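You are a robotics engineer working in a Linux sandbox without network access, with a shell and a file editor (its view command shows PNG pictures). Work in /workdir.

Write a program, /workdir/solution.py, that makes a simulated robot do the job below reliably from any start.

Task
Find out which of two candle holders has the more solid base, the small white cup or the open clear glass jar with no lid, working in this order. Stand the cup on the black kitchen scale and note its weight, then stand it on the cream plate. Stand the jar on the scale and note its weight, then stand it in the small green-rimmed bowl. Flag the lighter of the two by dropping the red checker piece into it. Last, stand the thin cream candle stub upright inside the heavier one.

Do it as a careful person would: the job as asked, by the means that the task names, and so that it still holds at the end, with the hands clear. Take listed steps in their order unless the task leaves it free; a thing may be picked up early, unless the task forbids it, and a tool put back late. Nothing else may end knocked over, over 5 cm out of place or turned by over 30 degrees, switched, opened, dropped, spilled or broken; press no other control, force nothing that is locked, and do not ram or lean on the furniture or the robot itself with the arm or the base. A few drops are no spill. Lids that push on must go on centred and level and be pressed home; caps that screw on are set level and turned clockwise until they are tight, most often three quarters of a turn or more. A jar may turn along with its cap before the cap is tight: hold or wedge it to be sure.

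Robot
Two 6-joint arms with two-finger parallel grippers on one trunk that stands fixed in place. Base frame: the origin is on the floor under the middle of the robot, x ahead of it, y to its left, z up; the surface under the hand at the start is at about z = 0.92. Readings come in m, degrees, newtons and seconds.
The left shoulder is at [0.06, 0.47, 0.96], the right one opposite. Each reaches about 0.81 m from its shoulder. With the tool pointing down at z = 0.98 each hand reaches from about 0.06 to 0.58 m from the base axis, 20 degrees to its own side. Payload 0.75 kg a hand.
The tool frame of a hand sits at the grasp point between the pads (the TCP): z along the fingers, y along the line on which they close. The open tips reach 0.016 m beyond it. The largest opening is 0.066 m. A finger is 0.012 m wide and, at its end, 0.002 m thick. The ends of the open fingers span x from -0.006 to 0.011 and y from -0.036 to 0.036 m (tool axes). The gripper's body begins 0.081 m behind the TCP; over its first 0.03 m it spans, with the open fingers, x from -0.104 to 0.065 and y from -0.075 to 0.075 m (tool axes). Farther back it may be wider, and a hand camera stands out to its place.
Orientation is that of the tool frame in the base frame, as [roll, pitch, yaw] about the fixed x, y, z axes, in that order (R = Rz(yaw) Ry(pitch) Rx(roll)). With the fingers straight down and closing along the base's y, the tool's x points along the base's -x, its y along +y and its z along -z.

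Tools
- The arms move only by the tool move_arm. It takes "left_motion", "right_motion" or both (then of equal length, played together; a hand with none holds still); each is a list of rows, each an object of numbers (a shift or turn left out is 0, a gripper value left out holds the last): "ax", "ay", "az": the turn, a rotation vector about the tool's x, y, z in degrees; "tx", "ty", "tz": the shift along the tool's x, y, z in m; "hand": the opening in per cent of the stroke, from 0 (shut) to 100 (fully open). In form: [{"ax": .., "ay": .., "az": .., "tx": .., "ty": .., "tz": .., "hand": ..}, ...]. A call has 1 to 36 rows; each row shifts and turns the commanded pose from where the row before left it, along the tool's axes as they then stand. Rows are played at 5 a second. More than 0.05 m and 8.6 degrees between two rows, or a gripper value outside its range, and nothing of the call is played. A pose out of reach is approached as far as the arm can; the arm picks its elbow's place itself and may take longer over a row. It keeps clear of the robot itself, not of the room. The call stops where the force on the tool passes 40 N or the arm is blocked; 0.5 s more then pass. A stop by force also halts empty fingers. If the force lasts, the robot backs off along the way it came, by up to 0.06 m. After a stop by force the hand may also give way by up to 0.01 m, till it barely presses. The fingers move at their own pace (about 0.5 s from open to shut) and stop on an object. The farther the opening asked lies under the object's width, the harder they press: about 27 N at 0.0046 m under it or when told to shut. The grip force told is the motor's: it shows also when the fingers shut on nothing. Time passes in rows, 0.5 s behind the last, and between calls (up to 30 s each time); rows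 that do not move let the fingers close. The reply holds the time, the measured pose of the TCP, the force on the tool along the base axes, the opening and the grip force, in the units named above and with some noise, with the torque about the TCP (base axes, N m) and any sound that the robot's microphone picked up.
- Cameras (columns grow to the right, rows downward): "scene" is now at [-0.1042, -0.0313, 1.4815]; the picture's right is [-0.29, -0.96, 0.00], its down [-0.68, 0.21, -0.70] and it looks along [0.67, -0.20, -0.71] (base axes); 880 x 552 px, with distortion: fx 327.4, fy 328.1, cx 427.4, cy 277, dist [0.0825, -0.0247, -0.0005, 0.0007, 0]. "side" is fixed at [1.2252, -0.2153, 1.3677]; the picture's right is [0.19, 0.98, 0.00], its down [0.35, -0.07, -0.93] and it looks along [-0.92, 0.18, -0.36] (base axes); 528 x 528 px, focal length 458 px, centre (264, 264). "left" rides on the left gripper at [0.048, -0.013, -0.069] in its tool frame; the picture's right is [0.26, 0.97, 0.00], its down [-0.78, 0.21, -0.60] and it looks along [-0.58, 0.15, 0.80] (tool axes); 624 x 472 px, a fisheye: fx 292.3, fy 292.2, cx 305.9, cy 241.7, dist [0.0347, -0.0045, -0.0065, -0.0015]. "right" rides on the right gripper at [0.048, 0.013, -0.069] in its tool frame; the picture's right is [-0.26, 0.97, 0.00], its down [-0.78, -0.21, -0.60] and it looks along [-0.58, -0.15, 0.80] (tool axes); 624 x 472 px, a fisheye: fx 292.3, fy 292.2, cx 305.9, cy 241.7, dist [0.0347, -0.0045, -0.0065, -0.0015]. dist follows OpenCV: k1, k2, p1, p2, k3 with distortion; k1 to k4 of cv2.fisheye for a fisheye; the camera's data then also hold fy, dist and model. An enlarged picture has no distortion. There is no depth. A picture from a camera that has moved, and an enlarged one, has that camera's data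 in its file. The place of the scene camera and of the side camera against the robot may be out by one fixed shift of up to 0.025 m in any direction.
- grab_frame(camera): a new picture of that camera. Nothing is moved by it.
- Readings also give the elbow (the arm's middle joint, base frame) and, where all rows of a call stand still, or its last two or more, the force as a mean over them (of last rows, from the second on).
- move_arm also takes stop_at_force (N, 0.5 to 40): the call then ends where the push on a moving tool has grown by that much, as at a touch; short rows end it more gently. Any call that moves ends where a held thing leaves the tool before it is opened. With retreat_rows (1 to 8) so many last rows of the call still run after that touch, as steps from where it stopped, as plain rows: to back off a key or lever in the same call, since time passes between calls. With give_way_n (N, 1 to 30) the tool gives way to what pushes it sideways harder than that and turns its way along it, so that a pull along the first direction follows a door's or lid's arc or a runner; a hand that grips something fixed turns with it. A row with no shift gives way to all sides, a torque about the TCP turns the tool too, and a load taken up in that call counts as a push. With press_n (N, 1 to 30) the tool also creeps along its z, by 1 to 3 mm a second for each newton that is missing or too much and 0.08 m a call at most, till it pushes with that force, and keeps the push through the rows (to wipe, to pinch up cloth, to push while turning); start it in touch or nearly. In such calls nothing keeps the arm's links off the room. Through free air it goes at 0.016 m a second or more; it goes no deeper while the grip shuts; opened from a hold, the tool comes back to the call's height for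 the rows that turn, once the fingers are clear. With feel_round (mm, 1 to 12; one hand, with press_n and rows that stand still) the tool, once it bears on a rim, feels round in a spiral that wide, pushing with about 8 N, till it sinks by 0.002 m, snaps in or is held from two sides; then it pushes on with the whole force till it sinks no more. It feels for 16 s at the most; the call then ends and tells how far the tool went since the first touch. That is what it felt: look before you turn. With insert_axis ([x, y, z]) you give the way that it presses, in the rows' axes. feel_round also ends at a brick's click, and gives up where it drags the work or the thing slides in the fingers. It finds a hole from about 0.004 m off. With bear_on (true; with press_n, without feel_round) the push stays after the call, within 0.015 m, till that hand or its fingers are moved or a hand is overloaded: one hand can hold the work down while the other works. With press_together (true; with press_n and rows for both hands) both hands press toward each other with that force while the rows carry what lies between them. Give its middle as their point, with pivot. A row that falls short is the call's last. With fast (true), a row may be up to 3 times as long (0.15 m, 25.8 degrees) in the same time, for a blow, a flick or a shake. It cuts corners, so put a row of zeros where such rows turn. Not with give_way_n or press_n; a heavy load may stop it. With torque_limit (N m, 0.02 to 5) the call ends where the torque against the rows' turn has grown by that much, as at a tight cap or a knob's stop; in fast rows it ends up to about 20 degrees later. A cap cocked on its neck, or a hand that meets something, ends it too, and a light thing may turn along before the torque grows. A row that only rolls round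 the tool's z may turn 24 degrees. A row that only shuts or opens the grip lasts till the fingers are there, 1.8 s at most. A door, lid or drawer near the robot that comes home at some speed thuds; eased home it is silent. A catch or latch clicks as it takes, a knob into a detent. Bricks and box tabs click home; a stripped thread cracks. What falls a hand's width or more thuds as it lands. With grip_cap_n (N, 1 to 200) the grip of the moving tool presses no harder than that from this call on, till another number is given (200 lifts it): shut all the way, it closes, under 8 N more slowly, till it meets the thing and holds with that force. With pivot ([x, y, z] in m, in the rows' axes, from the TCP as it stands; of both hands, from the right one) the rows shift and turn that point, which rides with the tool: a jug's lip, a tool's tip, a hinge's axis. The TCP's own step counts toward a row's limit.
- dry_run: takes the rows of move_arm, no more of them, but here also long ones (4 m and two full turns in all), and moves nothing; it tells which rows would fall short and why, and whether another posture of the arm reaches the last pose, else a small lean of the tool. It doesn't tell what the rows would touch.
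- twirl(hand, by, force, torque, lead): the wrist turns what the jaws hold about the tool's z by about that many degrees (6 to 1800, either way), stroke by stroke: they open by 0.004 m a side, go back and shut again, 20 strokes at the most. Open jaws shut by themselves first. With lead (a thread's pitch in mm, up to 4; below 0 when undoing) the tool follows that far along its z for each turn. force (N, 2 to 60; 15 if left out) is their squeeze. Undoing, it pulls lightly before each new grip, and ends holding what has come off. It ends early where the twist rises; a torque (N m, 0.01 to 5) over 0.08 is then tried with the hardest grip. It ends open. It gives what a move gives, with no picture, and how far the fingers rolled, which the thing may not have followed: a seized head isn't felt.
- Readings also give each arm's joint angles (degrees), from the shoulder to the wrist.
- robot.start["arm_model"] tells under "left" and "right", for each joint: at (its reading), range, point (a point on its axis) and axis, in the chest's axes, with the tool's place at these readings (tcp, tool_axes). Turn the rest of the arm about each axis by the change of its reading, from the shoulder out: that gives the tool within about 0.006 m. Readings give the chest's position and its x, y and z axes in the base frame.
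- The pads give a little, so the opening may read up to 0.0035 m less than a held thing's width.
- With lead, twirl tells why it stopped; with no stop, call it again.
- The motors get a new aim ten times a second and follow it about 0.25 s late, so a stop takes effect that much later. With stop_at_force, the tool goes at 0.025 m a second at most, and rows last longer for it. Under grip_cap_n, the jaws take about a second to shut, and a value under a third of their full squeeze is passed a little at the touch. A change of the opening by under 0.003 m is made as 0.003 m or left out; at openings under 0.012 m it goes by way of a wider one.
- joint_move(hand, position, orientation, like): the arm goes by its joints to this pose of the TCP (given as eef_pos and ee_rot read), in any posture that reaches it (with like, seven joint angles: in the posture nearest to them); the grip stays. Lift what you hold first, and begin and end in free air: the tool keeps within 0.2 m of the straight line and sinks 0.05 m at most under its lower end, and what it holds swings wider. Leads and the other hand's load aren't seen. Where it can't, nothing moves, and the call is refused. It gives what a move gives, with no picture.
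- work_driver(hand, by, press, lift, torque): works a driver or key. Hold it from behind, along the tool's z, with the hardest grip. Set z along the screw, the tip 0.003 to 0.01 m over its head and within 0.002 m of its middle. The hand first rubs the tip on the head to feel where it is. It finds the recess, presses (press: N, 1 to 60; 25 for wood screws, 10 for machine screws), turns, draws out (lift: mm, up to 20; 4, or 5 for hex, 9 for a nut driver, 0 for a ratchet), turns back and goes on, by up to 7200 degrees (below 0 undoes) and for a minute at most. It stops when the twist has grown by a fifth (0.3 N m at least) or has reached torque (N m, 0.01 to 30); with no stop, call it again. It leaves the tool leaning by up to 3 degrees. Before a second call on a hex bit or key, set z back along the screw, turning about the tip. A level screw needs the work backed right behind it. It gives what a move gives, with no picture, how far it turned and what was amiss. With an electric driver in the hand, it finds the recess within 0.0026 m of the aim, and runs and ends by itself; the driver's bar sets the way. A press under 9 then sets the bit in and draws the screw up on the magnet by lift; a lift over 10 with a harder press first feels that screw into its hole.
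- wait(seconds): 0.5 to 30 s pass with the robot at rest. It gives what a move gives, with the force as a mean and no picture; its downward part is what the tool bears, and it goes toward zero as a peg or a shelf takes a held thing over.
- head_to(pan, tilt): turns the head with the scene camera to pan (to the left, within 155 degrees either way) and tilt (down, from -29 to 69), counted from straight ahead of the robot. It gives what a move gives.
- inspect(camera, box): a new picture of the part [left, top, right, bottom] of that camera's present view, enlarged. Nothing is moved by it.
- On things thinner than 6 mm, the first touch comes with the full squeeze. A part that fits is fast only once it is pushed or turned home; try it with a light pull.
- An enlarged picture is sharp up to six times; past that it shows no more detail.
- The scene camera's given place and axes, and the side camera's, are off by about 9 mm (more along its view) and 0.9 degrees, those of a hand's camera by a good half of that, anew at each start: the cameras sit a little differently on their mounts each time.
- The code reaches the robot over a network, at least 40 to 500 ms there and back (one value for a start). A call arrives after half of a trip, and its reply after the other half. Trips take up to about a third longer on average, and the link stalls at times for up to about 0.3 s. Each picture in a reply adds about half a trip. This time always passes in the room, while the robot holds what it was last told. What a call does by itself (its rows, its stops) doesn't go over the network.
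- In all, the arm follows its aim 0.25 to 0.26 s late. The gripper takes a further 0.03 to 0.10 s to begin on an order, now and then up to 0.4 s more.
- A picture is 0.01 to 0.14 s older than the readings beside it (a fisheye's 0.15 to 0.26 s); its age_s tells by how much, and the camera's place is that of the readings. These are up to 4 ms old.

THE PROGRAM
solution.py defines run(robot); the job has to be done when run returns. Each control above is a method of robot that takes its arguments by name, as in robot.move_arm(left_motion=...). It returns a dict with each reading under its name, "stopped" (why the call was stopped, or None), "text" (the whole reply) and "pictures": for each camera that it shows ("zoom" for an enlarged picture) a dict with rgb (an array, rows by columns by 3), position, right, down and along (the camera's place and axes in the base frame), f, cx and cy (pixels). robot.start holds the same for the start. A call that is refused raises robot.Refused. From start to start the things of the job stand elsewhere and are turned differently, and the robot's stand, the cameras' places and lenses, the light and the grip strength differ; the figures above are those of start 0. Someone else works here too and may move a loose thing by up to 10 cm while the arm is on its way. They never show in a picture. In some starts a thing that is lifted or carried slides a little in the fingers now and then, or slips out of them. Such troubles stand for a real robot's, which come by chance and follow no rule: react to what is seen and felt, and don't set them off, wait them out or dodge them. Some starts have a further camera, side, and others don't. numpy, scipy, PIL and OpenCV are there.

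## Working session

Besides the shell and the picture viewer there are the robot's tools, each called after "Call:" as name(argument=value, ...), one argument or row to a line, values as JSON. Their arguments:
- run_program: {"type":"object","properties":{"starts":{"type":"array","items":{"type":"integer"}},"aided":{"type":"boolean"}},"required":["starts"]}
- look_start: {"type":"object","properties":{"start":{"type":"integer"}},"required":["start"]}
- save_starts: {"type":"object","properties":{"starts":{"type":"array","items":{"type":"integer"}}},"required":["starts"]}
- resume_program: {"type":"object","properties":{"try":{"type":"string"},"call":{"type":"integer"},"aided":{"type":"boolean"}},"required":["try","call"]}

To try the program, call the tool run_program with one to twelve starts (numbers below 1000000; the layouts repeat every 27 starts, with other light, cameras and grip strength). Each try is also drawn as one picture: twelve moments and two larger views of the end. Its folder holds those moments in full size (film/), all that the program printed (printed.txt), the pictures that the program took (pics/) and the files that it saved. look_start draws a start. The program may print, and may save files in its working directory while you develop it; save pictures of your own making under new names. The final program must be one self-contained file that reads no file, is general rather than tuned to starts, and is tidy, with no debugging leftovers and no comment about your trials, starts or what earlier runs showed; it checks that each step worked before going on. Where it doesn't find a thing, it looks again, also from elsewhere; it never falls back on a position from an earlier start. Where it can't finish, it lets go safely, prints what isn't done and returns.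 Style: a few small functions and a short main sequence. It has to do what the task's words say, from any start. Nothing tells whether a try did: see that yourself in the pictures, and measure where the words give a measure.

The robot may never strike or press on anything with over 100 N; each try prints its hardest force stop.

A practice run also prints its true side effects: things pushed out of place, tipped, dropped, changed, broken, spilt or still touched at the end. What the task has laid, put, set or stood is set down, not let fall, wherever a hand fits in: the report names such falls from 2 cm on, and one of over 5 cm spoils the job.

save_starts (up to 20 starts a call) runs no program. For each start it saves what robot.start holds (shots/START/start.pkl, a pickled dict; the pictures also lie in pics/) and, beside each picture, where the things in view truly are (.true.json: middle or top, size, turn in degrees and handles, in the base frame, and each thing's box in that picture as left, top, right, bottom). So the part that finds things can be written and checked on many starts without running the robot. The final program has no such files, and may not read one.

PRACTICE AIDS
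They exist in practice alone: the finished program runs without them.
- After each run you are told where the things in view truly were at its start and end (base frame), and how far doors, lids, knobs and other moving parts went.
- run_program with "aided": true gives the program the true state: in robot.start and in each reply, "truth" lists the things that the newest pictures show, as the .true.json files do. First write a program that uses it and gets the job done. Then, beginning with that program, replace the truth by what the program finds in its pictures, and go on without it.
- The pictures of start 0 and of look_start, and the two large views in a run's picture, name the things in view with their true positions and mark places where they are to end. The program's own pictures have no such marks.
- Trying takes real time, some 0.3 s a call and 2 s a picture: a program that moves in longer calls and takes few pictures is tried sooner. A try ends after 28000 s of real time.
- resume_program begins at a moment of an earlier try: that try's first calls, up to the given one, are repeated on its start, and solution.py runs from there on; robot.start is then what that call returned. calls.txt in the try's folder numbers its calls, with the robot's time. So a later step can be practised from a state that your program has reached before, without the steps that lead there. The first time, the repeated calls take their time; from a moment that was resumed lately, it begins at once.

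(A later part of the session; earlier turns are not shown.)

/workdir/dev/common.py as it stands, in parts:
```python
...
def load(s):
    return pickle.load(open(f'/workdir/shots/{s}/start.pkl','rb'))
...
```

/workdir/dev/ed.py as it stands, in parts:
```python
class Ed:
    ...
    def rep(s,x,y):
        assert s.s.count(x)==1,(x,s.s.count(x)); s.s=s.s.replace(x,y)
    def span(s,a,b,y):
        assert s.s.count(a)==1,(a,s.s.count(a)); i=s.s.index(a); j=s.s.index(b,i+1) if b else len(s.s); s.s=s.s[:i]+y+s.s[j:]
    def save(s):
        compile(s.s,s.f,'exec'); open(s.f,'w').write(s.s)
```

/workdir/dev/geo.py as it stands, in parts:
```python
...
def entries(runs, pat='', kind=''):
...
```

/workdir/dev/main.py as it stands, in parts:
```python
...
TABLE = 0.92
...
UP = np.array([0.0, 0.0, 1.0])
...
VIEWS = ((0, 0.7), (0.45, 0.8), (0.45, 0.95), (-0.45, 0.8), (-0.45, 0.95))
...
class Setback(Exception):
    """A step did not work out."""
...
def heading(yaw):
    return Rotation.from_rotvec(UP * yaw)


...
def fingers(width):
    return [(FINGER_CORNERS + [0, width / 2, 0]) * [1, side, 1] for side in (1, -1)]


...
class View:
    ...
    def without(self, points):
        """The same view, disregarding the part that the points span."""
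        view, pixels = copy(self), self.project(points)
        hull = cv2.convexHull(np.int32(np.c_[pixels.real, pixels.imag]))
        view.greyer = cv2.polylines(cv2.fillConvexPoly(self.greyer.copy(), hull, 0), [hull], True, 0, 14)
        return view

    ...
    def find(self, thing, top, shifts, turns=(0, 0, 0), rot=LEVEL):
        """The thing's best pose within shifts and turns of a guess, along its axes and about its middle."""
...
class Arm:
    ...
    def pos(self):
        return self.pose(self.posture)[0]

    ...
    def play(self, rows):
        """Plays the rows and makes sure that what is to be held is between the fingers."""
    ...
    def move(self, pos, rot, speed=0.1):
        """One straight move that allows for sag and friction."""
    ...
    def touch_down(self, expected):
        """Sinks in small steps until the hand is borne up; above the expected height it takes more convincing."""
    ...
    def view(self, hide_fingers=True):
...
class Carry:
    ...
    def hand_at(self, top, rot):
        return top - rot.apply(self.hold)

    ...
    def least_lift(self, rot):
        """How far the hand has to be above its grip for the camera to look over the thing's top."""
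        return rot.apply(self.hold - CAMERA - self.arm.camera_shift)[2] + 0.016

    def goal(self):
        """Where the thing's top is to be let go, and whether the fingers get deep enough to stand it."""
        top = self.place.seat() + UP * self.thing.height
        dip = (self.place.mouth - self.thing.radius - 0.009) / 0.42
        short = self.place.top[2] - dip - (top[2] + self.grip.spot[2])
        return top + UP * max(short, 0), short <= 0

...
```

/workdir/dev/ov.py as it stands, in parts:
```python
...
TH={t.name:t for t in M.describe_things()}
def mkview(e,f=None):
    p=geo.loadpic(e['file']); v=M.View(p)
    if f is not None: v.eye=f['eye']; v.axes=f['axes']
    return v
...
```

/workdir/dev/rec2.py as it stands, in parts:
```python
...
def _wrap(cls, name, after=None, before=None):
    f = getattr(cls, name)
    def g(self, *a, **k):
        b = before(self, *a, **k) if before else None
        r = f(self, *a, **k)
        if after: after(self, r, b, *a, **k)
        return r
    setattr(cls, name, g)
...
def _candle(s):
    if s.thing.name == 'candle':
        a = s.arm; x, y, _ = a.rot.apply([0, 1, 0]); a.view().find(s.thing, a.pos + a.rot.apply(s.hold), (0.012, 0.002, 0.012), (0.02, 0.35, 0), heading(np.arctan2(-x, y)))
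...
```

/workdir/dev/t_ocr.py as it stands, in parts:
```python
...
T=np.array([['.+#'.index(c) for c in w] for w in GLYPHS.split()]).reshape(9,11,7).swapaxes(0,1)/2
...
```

```bash
cd /workdir; cat dev/rec2.py; cat dev/ed.py; cat dev/why.sh dev/seg.sh; ls runs | tail -20
```

```text
# ---- development recorder (never part of the final program) ----
import pickle as _pk, traceback as _tb
_dbg = open('debug.txt', 'w')
def _log(*a): print(*a, file=_dbg, flush=True)
def _mm(v): return '[' + ' '.join('%.1f' % (x * 1000) for x in v) + ']'
class Recorder:
    def __init__(s, robot):
        s._r = robot; s.start = robot.start; s.Refused = robot.Refused; s.n = 0; s.log = []; s.tag = ''
        s.truth = {t['name']: t for t in robot.start.get('truth', [])}
        s.last = {k: v for k, v in robot.start.items() if k not in ('pictures', 'text', 'truth')}
    def __getattr__(s, name):
        f = getattr(s._r, name)
        def call(**k):
            s.n += 1
            r = f(**k)
            fresh = {t['name']: t for t in r.get('truth', [])}
            s.truth = {**s.truth, **fresh}
            s.last = {**s.last, **{a: v for a, v in r.items() if a not in ('pictures', 'text', 'truth')}}
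            if r.get('stopped'): _log('STOP', s.n, r['stopped'][:110])
            for a, v in r.items():
                if 'sound' in a or 'heard' in a: _log('SOUND', s.n, a, v)
                if 'out of reach' in a: _log('SHORT', s.n, v)
            s.log.append(dict(n=s.n, name=name, args=k, tag=s.tag, read=s.last, truth=s.truth, fresh=list(fresh), pics=list(r.get('pictures', {})), finds=[]))
            return r
        return call
def _wrap(cls, name, after=None, before=None):
    f = getattr(cls, name)
    def g(self, *a, **k):
        b = before(self, *a, **k) if before else None
        r = f(self, *a, **k)
        if after: after(self, r, b, *a, **k)
        return r
    setattr(cls, name, g)
_N = dict(cup='espresso cup', jar='mason jar', plate='side plate', bowl='pudding basin', checker='checker', candle='candle stub', scale='kitchen scale')
def _found(v, r, b, thing, top, shifts, turns=(0, 0, 0), rot=LEVEL):
    e = [e for e in REC.log if e['pics']][-1]; e['finds'].append(dict(name=thing.name, top=r.top, turn=r.rot.as_rotvec(), match=r.match, eye=v.eye, axes=v.axes, guess=top, shifts=shifts, turns=turns, rot=rot.as_rotvec(), **({'pos': v.pos} if hasattr(v, 'pos') else {})))
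    t = REC.truth.get(_N[thing.name]); s = ''
    if t and 'centre' in t:
        p = np.array(t['centre']) + UP * thing.height / 2 - (heading(np.radians(t['yaw'])).apply([0.0195, 0, 0]) if thing.name == 'cup' else 0); s = f"TRUE {_mm(p if t.get('tilt', 0) < 6 else t['centre'])} tilt {t.get('tilt')} yaw {t.get('yaw')}"
    _log(' ', 'scene' if e['args']['camera'] == 'scene' and REC.tag == 'survey' else 'find', e['n'], thing.name, _mm(r.top), 'd', _mm(r.top - top), np.round((r.rot * rot.inv()).as_rotvec(degrees=True), 1), 'm %.2f' % r.match, s)
_wrap(Arm, 'view', lambda s, r, b, *a, **k: setattr(r, 'pos', s.pos))
for _m in ('survey', 'trace', 'confirm', 'read'):
    _wrap(Table, _m, None, lambda s, *a, _m=_m, **k: (setattr(REC, 'tag', _m), _log(' ' + _m)))
def _candle(s):
    if s.thing.name == 'candle':
        a = s.arm; x, y, _ = a.rot.apply([0, 1, 0]); a.view().find(s.thing, a.pos + a.rot.apply(s.hold), (0.012, 0.002, 0.012), (0.02, 0.35, 0), heading(np.arctan2(-x, y)))
_wrap(Carry, 'level', None, _candle)
_wrap(View, 'find', _found)
_wrap(View, 'text', lambda v, r, b, *a: _log('text', r))
_wrap(Arm, 'move', lambda s, r, b, pos, rot, *a, **k: _log('    mv', REC.n, s.side[0], s.reply['time'], 'd', _mm(pos - b), 'err', _mm(s.pos - pos), '%.1f' % np.degrees((s.rot * rot.inv()).magnitude()), 'F', s.reply[s.side + '_force'], 'w', s.width, 'q', [round(x) for x in s.reply[s.side + '_joint angles'][3:6]]), lambda s, *a, **k: s.pos)
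_wrap(Arm, 'grip', lambda s, r, b, o, *a: _log('  grip', REC.n, o, s.width, s.reply[s.side + '_finger_force'], 'shift', _mm(s.pos - b)), lambda s, *a: s.pos)
_wrap(Arm, 'calibrate', lambda s, r, b, *a: _log('align', s.side, 'cam', _mm(s.camera_shift), 'offset', _mm(s.offset), np.round(np.degrees(s.bias), 1)))
_wrap(Arm, 'touch_down', lambda s, r, b, *a: _log('  touch', _mm(s.pos - b), 'above expected %.1f' % ((s.pos[2] - a[0]) * 1000)), lambda s, *a: s.pos)
def _carry(s):
    z = s.pick_rot.apply(UP); yaw = np.arctan2(z[1], z[0])
    _log('CARRY', REC.n, s.thing.name, s.place.name, s.arm.side, s.grip.spot, 'tilt %.0f swing %.0f handle %.0f cost %.2f' % (np.degrees(np.arccos(-z[2])), np.degrees(yaw - s.arm.bearing(s.thing.top)), (np.degrees(s.thing.rot.as_rotvec()[2] - yaw) + 180) % 360 - 180, s.cost), 'rot', np.round(s.thing.rot.as_rotvec(degrees=True)))
_wrap(Carry, 'run', None, _carry)
for _m in ('pick', 'travel', 'lower', 'let_go'):
    _wrap(Carry, _m, None, lambda s, *a, _m=_m, **k: (setattr(REC, 'tag', f'{_m} {s.thing.name} {s.place.name}'), _log(' ' + _m)))
_init = Setback.__init__
Setback.__init__ = lambda s, m: (_log('SETBACK', REC.n, m), _init(s, m))[1]
_run = run
def run(robot):
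    global REC
    REC = Recorder(robot)
    try: _run(REC)
    finally: _pk.dump(REC.log, open('log.pkl', 'wb'))
class Ed:
    def __init__(s,f='/workdir/dev/main.py'): s.f=f; s.s=open(f).read()
    def rep(s,x,y):
        assert s.s.count(x)==1,(x,s.s.count(x)); s.s=s.s.replace(x,y)
    def span(s,a,b,y):
        assert s.s.count(a)==1,(a,s.s.count(a)); i=s.s.index(a); j=s.s.index(b,i+1) if b else len(s.s); s.s=s.s[:i]+y+s.s[j:]
    def save(s):
        compile(s.s,s.f,'exec'); open(s.f,'w').write(s.s)
#!/bin/bash
# why.sh RUN [before] [after]: context of each setback
grep -v -E "^  scene" /workdir/runs/$1/debug.txt | grep -E -B${2:-8} -A${3:-1} "^SETBACK" | sed -E 's/ TRUE/ T/; s/\.[0-9]+([], ])/\1/g' >/dev/null
grep -v -E "^  scene" /workdir/runs/$1/debug.txt | grep -E -B${2:-8} -A${3:-1} "^SETBACK" | sed -E 's/^ +//; s/ +/ /g' | cut -c1-160
#!/bin/bash
# seg.sh RUN FROM TO
grep -v "^  scene" /workdir/runs/$1/debug.txt | sed -n -E "/$2/,/$3/p" | sed -E 's/^ +//; s/ +/ /g; s/TRUE/T/; s/ w 0\.0/ w/' | cut -c1-150
017_start1
017_start18
017_start2
017_start4
017_start5
017_start6
017_start7
018_start2
018_start5
018_start7
019_start2
020_start1
020_start11
020_start15
020_start16
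020_start2
020_start26
020_start5
020_start7
021_start7
```

```bash
cd /workdir; grep -n -E "^CARRY|SETBACK|SOUND|STOP" runs/021_start7/debug.txt; dev/seg.sh 021_start7 "CARRY [0-9]* cup plate" "CARRY [0-9]* jar scale"
```

```text
56:CARRY 36 cup scale right (0, 0, -0.022) tilt 62 swing -10 handle -54 cost 1.34 rot [ -0.  -0. -28.]
121:CARRY 80 cup plate left (0, 0, -0.022) tilt 34 swing 0 handle 36 cost 0.57 rot [ -0.  -0. -20.]
174:CARRY 112 jar scale right (0, 0, -0.012) tilt 30 swing 0 handle -26 cost 0.52 rot [0. 0. 0.]
231:CARRY 148 jar bowl right (0, 0, -0.012) tilt 34 swing 0 handle -55 cost 0.55 rot [0. 0. 0.]
286:CARRY 183 checker jar right (0, 0, -0.0035) tilt 6 swing 0 handle -44 cost 0.37 rot [0. 0. 0.]
327:CARRY 205 candle cup left (0, 0, -0.014) tilt 6 swing 0 handle 56 cost 0.51 rot [0. 0. 0.]
CARRY 80 cup plate left (0, 0, -0.022) tilt 34 swing 0 handle 36 cost 0.57 rot [ -0. -0. -20.]
pick
mv 81 l 155.4 d [26.3 -453.5 -89.9] err [0.6 3.1 2.5] 0.8 F [-10.1, 15.2, -6.7] w66 q [81, 6, 57]
find 82 cup [368.8 -37.6 999.3] d [-4.0 2.7 3.3] [-1.1 -0.8 0. ] m 0.64 T [383.7 -23.3 996.0] tilt 0 yaw -20.0
grip 83 100 0.066 0.0 shift [-0.0 -0.8 0.6]
mv 84 l 159.8 d [20.7 -37.4 -43.2] err [-0.1 0.5 0.2] 0.3 F [-11.8, 17.6, -4.9] w66 q [76, 5, 53]
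find 85 cup [368.3 -37.5 999.8] d [-0.5 0.1 0.5] [-0.7 -0.9 0. ] m 0.62 T [383.7 -23.3 996.0] tilt 0 yaw -20.0
mv 86 l 162.2 d [6.9 -11.5 -28.7] err [0.2 -1.1 0.6] 0.2 F [0.8, 0.4, 6.4] w66 q [76, 5, 49]
find 87 cup [369.1 -40.5 999.0] d [0.8 -3.0 -0.8] [-0.3 -1.1 0. ] m 0.52 T [383.7 -23.3 996.0] tilt 0 yaw -20.0
mv 88 l 164.2 d [3.5 -6.1 -12.4] err [0.0 0.3 -1.3] 0.3 F [-12.0, 17.7, -2.6] w66 q [76, 5, 48]
grip 89 0 0.0619 32.8 shift [0.6 -1.2 0.7]
travel
mv 90 l 167.1 d [0.0 0.0 18.0] err [0.0 0.3 -7.2] 0.8 F [-0.6, 1.6, -10.7] w619 q [73, 5, 50]
mv 91 l 168.3 d [0.1 -0.2 7.2] err [-0.3 0.1 -2.1] 0.2 F [0.5, 1.3, -12.4] w619 q [72, 4, 52]
mv 92 l 169.4 d [0.2 -0.2 2.1] err [-0.3 -1.3 1.8] 0.4 F [16.4, -22.5, 3.0] w619 q [73, 5, 50]
mv 93 l 173.8 d [47.6 266.4 -1.8] err [0.7 -0.9 1.6] 0.5 F [16.0, -9.9, 0.1] w624 q [112, 6, 40]
confirm
find 94 plate [414.5 231.6 949.3] d [-3.3 5.7 5.3] [0. 0. 0.] m 0.63 T [432.0 250.0 944.0] tilt 0 yaw -3.0
find 95 cup [408.2 230.1 1006.4] d [-10.3 5.0 -12.1] [-5.1 2.7 0. ] m 0.24 T [439.0 241.0 965.0] tilt 10 yaw 0.0
lower
mv 96 l 176.1 d [-0.7 0.8 0.0] err [0.2 0.3 -0.4] 0.2 F [15.3, -9.2, 0.6] w624 q [112, 6, 40]
mv 97 l 177.7 d [-0.2 -0.3 -23.2] err [2.9 -1.3 13.6] 2.4 F [4.0, -3.0, 16.4] w624 q [115, 7, 35]
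mv 98 l 179.0 d [-2.8 1.5 -13.6] err [0.1 -5.1 7.6] 1.4 F [4.0, -6.2, 20.7] w619 q [117, 7, 32]
mv 99 l 180.2 d [-0.3 4.9 -7.6] err [0.5 -1.8 1.6] 0.7 F [3.4, -7.5, 22.9] w616 q [118, 8, 30]
mv 100 l 181.3 d [0.7 1.1 -0.0] err [-0.6 -1.0 -0.1] 0.2 F [0.2, -7.4, 19.7] w614 q [118, 9, 30]
mv 101 l 182.5 d [0.6 1.0 -0.0] err [-0.6 -0.8 -0.0] 0.1 F [0.4, -7.4, 18.7] w614 q [118, 9, 30]
mv 102 l 183.7 d [0.0 0.0 -2.5] err [0.2 0.0 2.3] 0.2 F [0.5, -6.8, 23.3] w614 q [118, 9, 30]
mv 103 l 184.9 d [-0.2 -0.0 -2.5] err [0.3 -0.2 1.7] 0.5 F [1.2, -7.2, 24.3] w614 q [119, 9, 29]
mv 104 l 186.0 d [-0.3 0.2 -2.5] err [0.3 -0.1 2.3] 0.5 F [-2.6, -5.5, 21.9] w614 q [119, 9, 29]
mv 105 l 187.2 d [-0.3 0.1 -2.5] err [0.3 -0.0 2.4] 0.5 F [-11.1, 1.6, 15.3] w614 q [119, 9, 29]
touch [0.3 -0.0 -1.3] above expected 12.1
let_go
grip 106 100 0.066 0.0 shift [-1.1 5.1 -20.5]
mv 107 l 191.3 d [-34.1 21.9 50.0] err [-2.2 5.3 -8.7] 1.3 F [8.8, -4.5, -2.9] w66 q [122, 8, 39]
grip 108 100 0.066 0.0 shift [-0.3 0.3 -0.1]
find 109 cup [413.9 230.3 984.7] d [-3.9 4.5 1.7] [ 0.3 -1.5 0. ] m 0.47 T [423.7 247.1 983.0] tilt 0 yaw -9.0
mv 110 l 195.3 d [-41.5 26.6 64.2] err [-1.5 2.5 -5.3] 1.0 F [1.6, -2.7, -9.4] w66 q [120, 8, 54]
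mv 111 l 198.1 d [-24.3 181.9 95.4] err [0.8 -0.4 1.4] 0.5 F [-9.7, -3.7, -14.4] w66 q [92, 6, 102]
survey
CARRY 112 jar scale right (0, 0, -0.012) tilt 30 swing 0 handle -26 cost 0.52 rot [0. 0. 0.]
```

```bash
cd /workdir; cat dev/ov.py; cat dev/geo.py | head -70; cat dev/t_plan2.py; cat dev/t_plan.py
```

```text
import sys, numpy as np, cv2
sys.path.insert(0,'/workdir/dev')
import geo, main as M
from scipy.spatial.transform import Rotation as R
TH={t.name:t for t in M.describe_things()}
def mkview(e,f=None):
    p=geo.loadpic(e['file']); v=M.View(p)
    if f is not None: v.eye=f['eye']; v.axes=f['axes']
    return v
def handview(e,f):
    v=mkview(e,f); side=e['cam']
    A=np.array([[.26*(1 if side=='left' else -1),.97,0]]) # unused
    p=v.picture; ax0=np.array([p[k] for k in ('right','down','along')]); T=R.from_matrix(v.axes.T@ax0)
    rot=T*R.from_euler('xyz',e['read'][side+'_ee_rot'],degrees=True)
    if 'pos' in f: pos=f['pos']
    else:
        import re
        t=[l for l in open(f"/workdir/runs/{e['run']}/debug.txt") if l.startswith('align '+side)][0]
        pos=np.array(e['read'][side+'_eef_pos'])+np.array(re.search(r'offset \[(.*?)\]',t)[1].split(),float)/1000*(e['tag']!='')
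    for fi in M.fingers(e['read'][side+'_grip_width']): v.hide(pos+rot.apply(fi))
    v.pos,v.rot=pos,rot
    return v
def drawfit(im,v,name,top,turn,s,c=(255,0,0)):
    flat,rise,_,_=TH[name].outline(*turn.inv().apply(v.eye-top)[:,None,None,None]); P=np.stack(np.broadcast_arrays(flat.real,flat.imag,rise),-1)@turn.as_matrix().T+top
    u=v.project(P); geo.draw(im,np.stack([u.real,u.imag],-1),c,s)
def tile(ims,cols,out='/workdir/view/a.png'):
    h=max(i.shape[0] for i in ims); w=max(i.shape[1] for i in ims)
    rows=(len(ims)+cols-1)//cols; o=np.zeros((rows*h,cols*w,3),np.uint8)
    for k,i in enumerate(ims): o[k//cols*h:k//cols*h+i.shape[0],k%cols*w:k%cols*w+i.shape[1]]=i
    cv2.imwrite(out,o[...,::-1])
def render(e,W):
    v=mkview(e); s=W/v.picture['rgb'].shape[1]
    im=cv2.resize(v.picture['rgb'],None,fx=s,fy=s,interpolation=cv2.INTER_AREA if s<1 else cv2.INTER_CUBIC)
    for f in e['finds']:
        v.eye=f['eye']; v.axes=f['axes']; drawfit(im,v,f['name'],f['top'],R.from_rotvec(f['turn']),s)
    if e['cam']!='scene': im=np.ascontiguousarray(im[::-1,::-1])
    cv2.putText(im,f"{e['run'][4:]} {e['n']} {e['tag']} "+(' '.join('%.2f'%f['match'] for f in e['finds'][:2])),(4,14),0,.45,(0,255,255),1,cv2.LINE_AA)
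    return im
if __name__=='__main__':
    ims=[]
    args=[a for a in sys.argv[1:] if ':' in a]; rest=[a for a in sys.argv[1:] if ':' not in a]
    cols=int(rest[0]) if rest else 2; W=int(rest[1]) if len(rest)>1 else 624
    for a in args:
        run,ns=a.split(':'); ns=[int(n) for n in ns.split(',')]
        ims+=[render(e,W) for e in geo.entries(run) if e['n'] in ns]
    tile(ims,cols)
import json, numpy as np, cv2
from scipy.spatial.transform import Rotation as Rot
from scipy import ndimage
def loadpic(f):
    f=f.rsplit('.',1)[0] if f.endswith(('.png','.json')) else f
    p=json.load(open(f+'.json')); p={k:(np.array(v) if isinstance(v,list) else v) for k,v in p.items()}
    p['rgb']=cv2.imread(f+'.png')[...,::-1].copy(); return p
def project(p,P):
    X=(P-p['position'])@np.array([p['right'],p['down'],p['along']]).T
    x,y,z=X[...,0],X[...,1],X[...,2]; r=np.hypot(x,y)+1e-9
    if p.get('model')=='fisheye':
        t=np.arctan2(r,z); k=p['dist']; g=t*(1+t*t*(k[0]+t*t*(k[1]+t*t*(k[2]+t*t*k[3]))))/r
    elif p.get('model')=='radial':
        t=r/z; k=p['dist']; g=(1+t*t*(k[0]+t*t*k[1]))/z
    else: g=1/z
    return np.stack([p['cx']+p['f']*x*g,p['cy']+p.get('fy',p['f'])*y*g],-1)
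def ring(r,h,n=90):
    a=np.linspace(0,2*np.pi,n,endpoint=False); return np.stack([r*np.cos(a),r*np.sin(a),h+0*a],-1)
def draw(im,uv,c=(255,0,0),s=1):
    for u,v in uv.reshape(-1,2): cv2.circle(im,(int((u+.5)*s*16-8),int((v+.5)*s*16-8)),10,c,-1,cv2.LINE_AA,4)
import glob, pickle, re, os
def entries(runs, pat='', kind=''):
    for r in sorted(sum([glob.glob(f'/workdir/runs/{x}') for x in runs.split(',')],[])):
        if not os.path.exists(r+'/log.pkl'): continue
        files=sorted((f for f in glob.glob(r+'/pics/*.png') if not os.path.basename(f).startswith('000')),key=lambda f:int(os.path.basename(f).split('_')[0]))
        es=[e for e in pickle.load(open(r+'/log.pkl','rb')) if e['pics']]
        if len(es)!=len(files): print('count mismatch',r,len(es),len(files))
        for e,f in zip(es,files):
            if re.search(pat,e['tag']) and re.search(kind,e['args']['camera']+' '+e['pics'][0]):
                yield dict(e,file=f,run=os.path.basename(r),cam=e['args']['camera'])
from t_plan import *
rng=np.random.default_rng(int(sys.argv[2])); mode=sys.argv[1]; n=0; cs=[]
while n<int(sys.argv[3]):
    s=rng.integers(27); tb=setup(s); scale, plate, bowl, cup, jar, checker, candle = tb.things
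    if mode=='move':
        a=cup; b=scale; a.top=a.top+heading(rng.uniform(0,7)).apply([rng.uniform(.05,.1),0,0])
    else:
        k=rng.integers(4); a,b,src=[(candle,cup,None),(jar,bowl,scale),(jar,scale,None),(candle,cup,None)][k]
        cup.top=plate.seat()+UP*cup.height
        p0=a.top if src is None else src.seat(); m=p0+(b.seat()-p0)*rng.uniform(0,1)+rng.normal(0,.03,3); m[2]=TABLE+a.radius
        foot=np.r_[a.top[:2],TABLE]; a.rot=Rotation.from_euler('ZY',[rng.uniform(0,7),np.pi/2]); a.top=m+a.rot.apply(UP*a.height/2)
        b=scale if a.mouth else Thing("table", 0, 0, DARK, 0, 0, mouth=0.06, top=foot)
    P=a.spot([[0,0,-a.height*f] for f in (0.1,.5,.9)]); P[:,2]=TABLE+.003
    if min(o.distance(P).min() for o in tb.others(a))<a.radius+.003: continue
    n+=1; c=plan(tb,a,b); cs.append(c.cost if c else 99)
    d=[norm((a.top-x.joints.shoulder)[:2]) for x in tb.arms]; arm=tb.arms[np.argmin(d)]
    ang=slant(a.rot)[0] if a.leans else a.rot.as_rotvec()[2]
    if cs[-1]>1.8 or a.grips.index(c.grip)>1: print(s,a.name,np.round(a.top[:2],2),np.round(d,2),'rel%4.0f'%((np.degrees(ang-arm.bearing(a.top))+180)%360-180),desc(c),flush=True)
print(mode,np.round(np.percentile(cs,[50,75,90]),1),np.mean(np.array(cs)>9))
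import sys,types,time,warnings; sys.path.insert(0,'/workdir/dev'); warnings.simplefilter('ignore')
from main import *; from common import load,truth; import tr
def setup(s):
    rb=types.SimpleNamespace(start=load(s)); T=truth(s); tb=Table.__new__(Table); tb.arms=[Arm(rb,x) for x in('left','right')]; tb.things=describe_things()
    for t in tb.things: t.top=tr.top(T,t.name)
    tb.things[3].rot=heading(np.radians(T['espresso cup']['yaw'])); return tb
def desc(c):
    if c is None: return 'NONE'
    a=c.thing; q=[np.degrees(c.arm.angles(c.hand_at(t,r),r)) for t,r in((a.top,c.pick_rot),(c.goal()[0],c.put_rot))]
    g=[min([o.distance(P,o.is_beneath(t)).min() for o in c.table.others(a)])*1000 for t,P in ((a.top,c.hand_points(a.top,c.pick_rot,c.grip.opening)),(c.goal()[0],c.hand_points(c.goal()[0],c.put_rot,c.grip.release)))]
    P=c.hand_points(a.top,c.pick_rot,c.grip.opening)
    h=min([norm(P-p,axis=1).min()*1000 for p in a.spot(a.handle)],default=0)
    return c.arm.side[0]+str(a.grips.index(c.grip))+' t%2.0f s%3.0f e%2.0f w%2.0f g%.0f/%.0f z%.0f h%.0f %.1f'%(180-np.degrees(slant(c.put_rot)[1]),(np.degrees(slant(c.pick_rot)[0]-c.arm.bearing(a.top))+180)%360-180,min(q[0][2],q[1][2]),min(q[0][4],q[1][4]),*g,(P[:,2].min()-TABLE)*1000,h,c.cost)
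if __name__=='__main__':
  for s in range(int(sys.argv[1]),27,int(sys.argv[2])):
    tb=setup(s); scale, plate, bowl, cup, jar, checker, candle = tb.things; print('%2d'%s,end=' '); t0=time.time()
    for a,b in((cup,scale),(cup,plate),(jar,scale),(jar,bowl),(checker,jar),(candle,cup)):
        c=plan(tb,a,b); print(desc(c),end='|')
        if c: a.rot=c.put_rot*c.pick_rot.inv()*a.rot
        a.top=b.seat()+UP*a.height
    print(round(time.time()-t0),flush=True)
```

```bash
cd /workdir; export OMP_NUM_THREADS=1; python3 dev/ov.py 021_start7:87,94,95,109 2 624; python3 - <<'E'
import pickle
L=pickle.load(open('/workdir/runs/021_start7/log.pkl','rb'))
for e in L:
    if 85<=e['n']<=110:
        t=e['truth']
        print(e['n'],e['name'],'espresso cup' in e['fresh'],t['espresso cup'].get('centre'),t['espresso cup'].get('tilt'),t['espresso cup'].get('yaw'),t['side plate'].get('centre'), e['read']['left_eef_pos'])
print(L[90]['truth']['side plate'], L[90]['truth']['kitchen scale'])
E
```

```text
85 grab_frame True [0.402, -0.03, 0.967] 0 -20.0 [0.43, 0.242, 0.932] [0.3756, 0.0076, 1.0245]
86 move_arm True [0.402, -0.03, 0.967] 0 -20.0 [0.43, 0.242, 0.932] [0.3838, -0.004, 0.9961]
87 grab_frame True [0.402, -0.03, 0.967] 0 -20.0 [0.43, 0.242, 0.932] [0.3838, -0.004, 0.9961]
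88 move_arm True [0.402, -0.03, 0.967] 0 -20.0 [0.43, 0.242, 0.932] [0.3877, -0.0094, 0.9823]
89 move_arm True [0.402, -0.031, 0.967] 0 -20.0 [0.43, 0.242, 0.932] [0.3884, -0.0106, 0.983]
90 move_arm True [0.402, -0.03, 0.978] 1 -20.0 [0.43, 0.242, 0.932] [0.3879, -0.0107, 0.9939]
91 move_arm True [0.402, -0.03, 0.983] 1 -20.0 [0.43, 0.242, 0.932] [0.3875, -0.0109, 0.999]
92 move_arm True [0.402, -0.032, 0.987] 0 -20.0 [0.43, 0.242, 0.932] [0.3877, -0.0124, 1.0028]
93 move_arm True [0.439, 0.241, 0.965] 10 0.0 [0.432, 0.25, 0.932] [0.429, 0.2505, 1.0031]
94 inspect True [0.439, 0.241, 0.965] 10 0.0 [0.432, 0.25, 0.932] [0.429, 0.2505, 1.0031]
95 grab_frame True [0.439, 0.241, 0.965] 10 0.0 [0.432, 0.25, 0.932] [0.429, 0.2505, 1.0031]
96 move_arm True [0.439, 0.243, 0.965] 10 0.0 [0.432, 0.25, 0.932] [0.4284, 0.2516, 1.0027]
97 move_arm True [0.441, 0.241, 0.955] 12 0.0 [0.432, 0.25, 0.932] [0.4319, 0.2511, 0.9929]
98 move_arm True [0.439, 0.239, 0.955] 8 -1.0 [0.432, 0.25, 0.932] [0.4298, 0.2482, 0.9868]
99 move_arm True [0.443, 0.241, 0.954] 0 -2.0 [0.432, 0.25, 0.932] [0.4303, 0.2516, 0.9808]
100 move_arm True [0.443, 0.241, 0.954] 0 -3.0 [0.432, 0.25, 0.932] [0.4304, 0.2517, 0.9807]
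101 move_arm True [0.443, 0.241, 0.954] 0 -3.0 [0.432, 0.25, 0.932] [0.4304, 0.2518, 0.9807]
102 move_arm True [0.443, 0.242, 0.954] 0 -3.0 [0.432, 0.25, 0.932] [0.4307, 0.2519, 0.9805]
103 move_arm True [0.443, 0.242, 0.954] 0 -3.0 [0.432, 0.25, 0.932] [0.4308, 0.2518, 0.9796]
104 move_arm True [0.443, 0.242, 0.954] 0 -3.0 [0.432, 0.25, 0.932] [0.4309, 0.2519, 0.9794]
105 move_arm True [0.443, 0.242, 0.954] 0 -3.0 [0.432, 0.25, 0.932] [0.4309, 0.252, 0.9793]
106 move_arm True [0.444, 0.243, 0.954] 0 -4.0 [0.432, 0.25, 0.932] [0.4292, 0.2569, 0.9591]
107 move_arm True [0.443, 0.244, 0.954] 0 -9.0 [0.432, 0.25, 0.932] [0.391, 0.2801, 1.0008]
108 move_arm True [0.443, 0.244, 0.954] 0 -9.0 [0.432, 0.25, 0.932] [0.3907, 0.2804, 1.0007]
109 grab_frame True [0.443, 0.244, 0.954] 0 -9.0 [0.432, 0.25, 0.932] [0.3907, 0.2804, 1.0007]
110 move_arm True [0.443, 0.244, 0.954] 0 -9.0 [0.432, 0.25, 0.932] [0.3455, 0.3048, 1.0599]
{'name': 'side plate', 'centre': [0.43, 0.242, 0.932], 'size': [0.2, 0.2, 0.024], 'yaw': -2.0, 'tilt': 0, 'foot_top_z': [0.92, 0.944]} {'name': 'kitchen scale', 'centre': [0.37, -0.02, 0.929], 'size': [0.17, 0.22, 0.018], 'yaw': -90.0, 'tilt': 0, 'foot_top_z': [0.92, 0.938]}
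```

View /workdir/view/a.png

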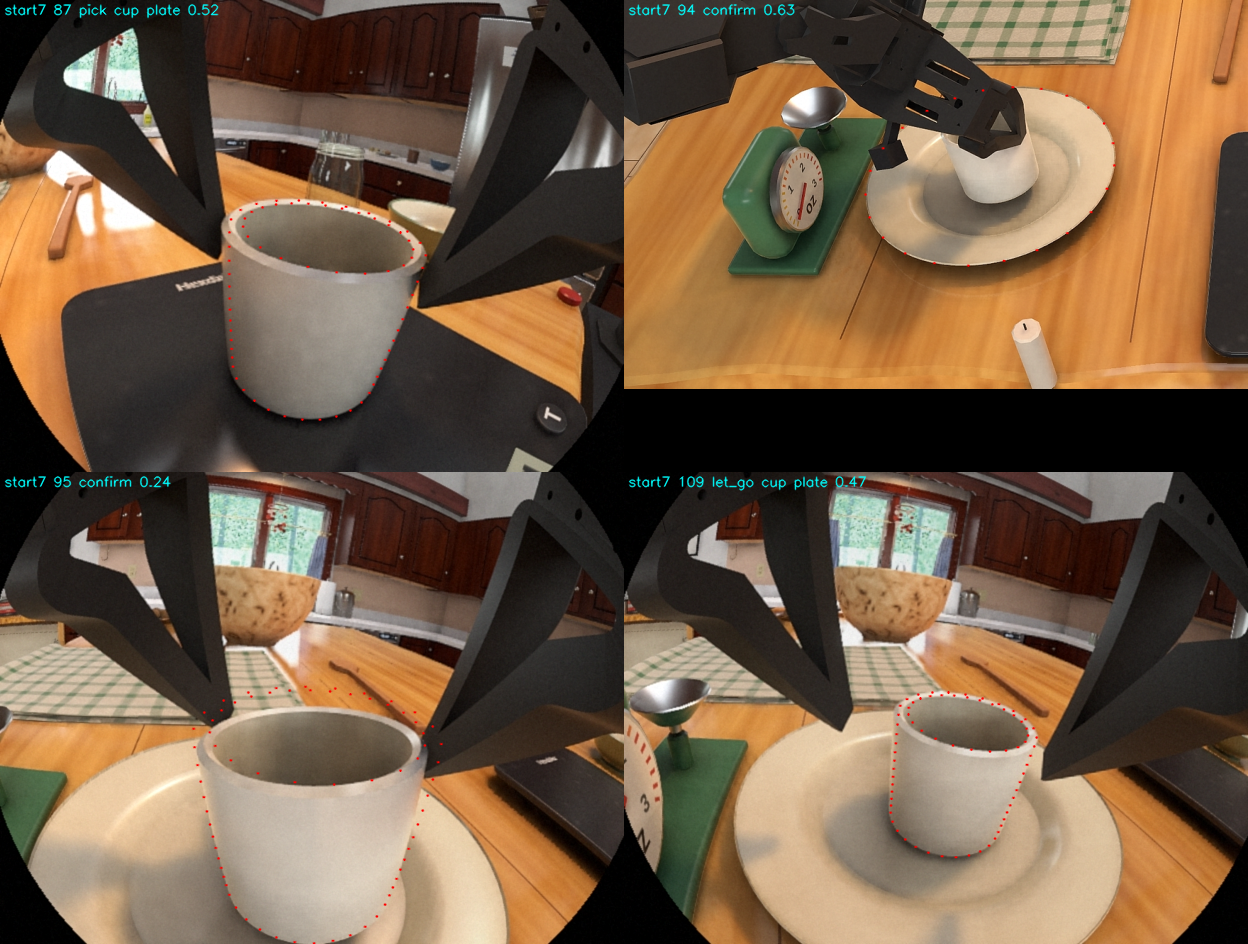

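```bash
cd /workdir/dev; python3 - <<'E'
from ed import Ed
e=Ed()
e.rep('''VIEWS = ((0, 0.7), (0.45, 0.8), (0.45, 0.95), (-0.45, 0.8), (-0.45, 0.95))
''','''
# The swings and tilts of the hand from which it looks at the scale to calibrate its arm.
CALIBRATION_VIEWS = ((0, 0.7), (0.45, 0.8), (0.45, 0.95), (-0.45, 0.8), (-0.45, 0.95))
''')
e.rep("for swing, tilt in VIEWS:","for swing, tilt in CALIBRATION_VIEWS:")
e.rep('''    def reach(self, pos, rot, speed=0.05, tolerance=0.002):''','''    def ease(self, push):
        """Takes back a part of the command that the hand has not followed."""
        step = np.clip(self.rot.inv().apply(-push) / 3, -0.015, 0.015)
        self.play([dict(zip(("tx", "ty", "tz"), step.tolist()))] * 3)

    def reach(self, pos, rot, speed=0.05, tolerance=0.002):''')
e.rep('''            pushed = 0 if self.reply["stopped"] or "out of reach" in self.reply["text"] else pushed + left
            if norm(left) > allowed:
                self.move(self.pos - np.clip(pushed, -0.04, 0.04), self.rot)
''','''            pushed = 0 * left if self.reply["stopped"] or "out of reach" in self.reply["text"] else pushed + left
            if norm(left) > allowed:
                self.ease(pushed)
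''')
e.span('    def touch_down(self, expected):','    def go_home','''    def touch_down(self, goal):
        """Sinks in small steps until the hand is borne up; well above the goal that takes more convincing."""
        rot, lag = self.rot, 0
        while self.pos[2] > goal[2] - 0.02:
            above = self.pos[2] - goal[2]
            step = np.clip(above - 0.01, 0.0025, 0.012)
            self.move(goal + UP * (above - step), rot, 0.03)
            sunk = max(goal[2] + above - self.pos[2], 0)
            lag = lag + step - sunk if sunk < 0.6 * step else 0
            if lag > np.clip(0.6 * above, 0.0035, 0.014):
                return self.ease(UP * (0.003 - lag))
        raise Setback(f"nothing bears up the {self.side} hand")

''')
e.rep('''        if thing.mouth and self.least_lift(arm.rot) < 0:
            upright = heading(np.arctan2(-x, y))
            fit = arm.view().find(thing, top, (0.012, 0.004, 0.012), (0.1, 0.35, 0), upright)
''','''        if thing.height > thing.radius and self.least_lift(arm.rot) < 0:
            upright = heading(np.arctan2(-x, y))
            fit = arm.view().find(thing, top - UP * 0.009, (0.016, 0.004, 0.018), (0.1, 0.35, 0), upright)
''')
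e.rep('''        arm.reach(pos + UP * (0.012 if stand else 0), rot, tolerance=0.003)
        if stand:
            arm.touch_down(pos[2])
''','''        if stand:
            arm.touch_down(pos)
        else:
            arm.reach(pos, rot, tolerance=0.003)
''')
e.rep("arm.touch_down(self.hand_at(thing.top, arm.rot)[2])","arm.touch_down(np.r_[arm.pos[:2], self.hand_at(thing.top, arm.rot)[2]])")
e.rep("height = max(arm.pos[2], end[2], TABLE - swept[:, 2].min()) + 0.015","height = max(arm.pos[2], end[2], TABLE - swept[:, 2].min()) + CLEARANCE")
e.rep(".min() < 0.014 for other",".min() < CLEARANCE for other")
e.rep("ATTEMPTS = 6\n","ATTEMPTS = 6\nCLEARANCE = 0.017\n")
e.save()
E
cd /workdir; export OMP_NUM_THREADS=1
cat > dev/t_level.py <<'E'
import sys; sys.path.insert(0,'/workdir/dev')
import numpy as np, geo, main as M
from scipy.spatial.transform import Rotation as R
import ov
def hv(e,f):
    v=ov.mkview(e,f); side=e['cam']; p=v.picture; ax0=np.array([p[k] for k in ('right','down','along')]); T=R.from_matrix(v.axes.T@ax0)
    rot=T*R.from_euler('xyz',e['read'][side+'_ee_rot'],degrees=True)
    for fi in M.fingers(e['read'][side+'_grip_width']): v=v.without(f['pos']+rot.apply(fi))
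    return v
N=dict(cup='espresso cup', jar='mason jar', checker='checker', candle='candle stub')
if __name__=='__main__':
  for e in geo.entries(sys.argv[1]):
    for f in e['finds']:
        if e['cam']!='scene' and abs(f['turns'][1]-0.35)<1e-6 and 'pos' in f:
            v=hv(e,f); up=R.from_rotvec(f['rot']); th=ov.TH[f['name']]
            g=v.find(th,f['guess']-M.UP*0.009,(0.016,0.004,0.018),(0.1,0.35,0),up)
            print(e['run'],e['n'],f['name'],'old',np.round(up.inv().apply(f['top']-f['guess'])*1000),'%.2f'%f['match'],np.round((up.inv()*R.from_rotvec(f['turn'])).as_rotvec(degrees=True)[:2]),'new',np.round(up.inv().apply(g.top-f['guess'])*1000),'%.2f'%g.match,np.round((up.inv()*g.rot).as_rotvec(degrees=True)[:2]),'true tilt',e['truth'][N[f['name']]].get('tilt'))
E
python3 dev/t_level.py '020*,021*'
```

```text
020_start1 135 jar old [ 1. -0.  1.] 0.30 [-0. -0.] new [ 1. -0.  1.] 0.30 [-0. -0.] true tilt 0
020_start11 111 jar old [ 0. -1.  1.] 0.40 [-0. -1.] new [ 0. -1.  1.] 0.40 [-0. -1.] true tilt 0
020_start11 167 jar old [ 0. -1.  0.] 0.27 [ 0. -2.] new [ 0. -1.  0.] 0.27 [ 0. -2.] true tilt 2
020_start15 97 cup old [ 1.  0. -0.] 0.48 [-1. -0.] new [ 1.  0. -0.] 0.48 [-1. -0.] true tilt 1
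020_start15 130 jar old [-0.  0.  1.] 0.38 [-1. -1.] new [-0.  0.  1.] 0.38 [-1. -1.] true tilt 1
020_start15 175 jar old [ 0. -0. -1.] 0.35 [1. 0.] new [ 0. -0. -1.] 0.35 [1. 0.] true tilt 0
020_start16 81 cup old [ 2.  0. -0.] 0.39 [-1.  1.] new [ 2.  0. -0.] 0.39 [-1.  1.] true tilt 0
020_start16 151 jar old [ 1.  0. -1.] 0.35 [-1.  0.] new [ 1.  0. -1.] 0.35 [-1.  0.] true tilt 0
020_start2 146 jar old [ 0. -1. -3.] 0.32 [-0. -0.] new [ 0. -1. -3.] 0.32 [-0. -0.] true tilt 0
020_start26 98 cup old [ 2. -0. -1.] 0.41 [-0. -3.] new [ 2. -0. -1.] 0.41 [-0. -3.] true tilt 3
020_start26 176 jar old [ 0. -1.  1.] 0.35 [0. 1.] new [ 0. -1.  1.] 0.35 [0. 1.] true tilt 1
020_start5 135 jar old [ 1. -1.  0.] 0.31 [0. 1.] new [ 1. -1.  0.] 0.31 [0. 1.] true tilt 1
020_start7 150 jar old [-1.  1. -0.] 0.36 [-0. -1.] new [-1.  1. -0.] 0.36 [-0. -1.] true tilt 1
020_start7 189 jar old [ 1.  1. -1.] 0.34 [-0. -1.] new [ 1.  1. -1.] 0.34 [-0. -1.] true tilt 1
021_start7 95 cup old [-11.  -1. -12.] 0.24 [-6. -0.] new [ -4.  -1. -20.] 0.35 [-6.  5.] true tilt 10
021_start7 131 jar old [-1.  0.  1.] 0.37 [ 0. -1.] new [-1.  0.  1.] 0.37 [ 0. -1.] true tilt 0
021_start7 168 jar old [ 1. -0. -2.] 0.35 [ 1. -0.] new [ 1. -0. -2.] 0.35 [ 1. -0.] true tilt 1
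021_start7 220 candle old [ 2.  1. -1.] 0.44 [-1.  2.] new [ 2.  1. -2.] 0.44 [-2.  2.] true tilt 1
```

```bash
cd /workdir/dev; python3 - <<'E'
from ed import Ed
e=Ed()
e.rep("(0.016, 0.004, 0.018), (0.1, 0.35, 0), upright)","(0.016, 0.005, 0.018), (0.17, 0.35, 0), upright)")
e.save()
r=Ed('/workdir/dev/rec2.py')
r.span("def _candle(s):","_wrap(View, 'find'","")
r.rep("(s.pos[2] - a[0]) * 1000","(s.pos[2] - a[0][2]) * 1000")
r.save()
E
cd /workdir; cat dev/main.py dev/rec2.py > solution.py
```

```text
(no output)
```

Call:
run_program(
  starts=[9],
  aided=true,
)

```text
start 9: the program ran to its end; ended at 395 s after 244 calls; force stops 0; side effects: none; picture: runs/022_start9/film.png
truly, at the start (base frame, m): espresso cup middle [0.549, -0.08, 0.949], turned 0.0 degrees; kitchen scale pan top [0.388, -0.12, 0.938], turned -90.0 degrees; side plate middle [0.44, 0.1, 0.932], turned -92.0 degrees; mason jar middle [0.645, -0.245, 0.964], turned -165.0 degrees; pudding basin middle [0.447, -0.347, 0.943], turned 55.0 degrees; checker middle [0.267, -0.291, 0.924], turned -37.0 degrees; candle stub middle [0.304, 0.056, 0.952], turned 127.0 degrees; kitchen scale tare button middle [0.284, -0.175, 0.939], slid to -0.0 (shut 0.0, open 0.002); kitchen scale middle [0.37, -0.12, 0.929], turned -90.0 degrees; egg scale middle [0.42, 0.3, 0.962], turned 0.0 degrees; egg scale pan middle [0.468, 0.3, 0.967], slid to 0.0001 (shut 0.0, open 0.006)
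truly, at the end (base frame, m): espresso cup middle [0.452, 0.112, 0.954], turned 32.0 degrees; kitchen scale pan top [0.388, -0.12, 0.938], turned -90.0 degrees; side plate middle [0.44, 0.1, 0.932], turned -92.0 degrees; mason jar middle [0.443, -0.348, 0.971], turned -164.0 degrees; pudding basin middle [0.446, -0.347, 0.943], turned 56.0 degrees; checker middle [0.442, -0.348, 0.935], turned -60.0 degrees; candle stub middle [0.431, 0.106, 0.963], turned 141.0 degrees; egg scale middle [0.42, 0.3, 0.962], turned 0.0 degrees; egg scale pan middle [0.468, 0.3, 0.967], slid to 0.0001 (shut 0.0, open 0.006); kitchen scale tare button middle [0.284, -0.175, 0.939], slid to -0.0 (shut 0.0, open 0.002); kitchen scale middle [0.37, -0.12, 0.929], turned -90.0 degrees
truly, parts that move: kitchen scale tare button slides from 0 (shut) to 2 (open) mm: -0 at the start, -0 to -0 on the way, -0 at the end; egg scale pan slides from 0 (shut) to 6 (open) mm: 0.1 at the start, 0.1 to 0.1 on the way, 0.1 at the end
The cup weighs 149 g.
The jar weighs 132 g.
The cup has the more solid base.
```

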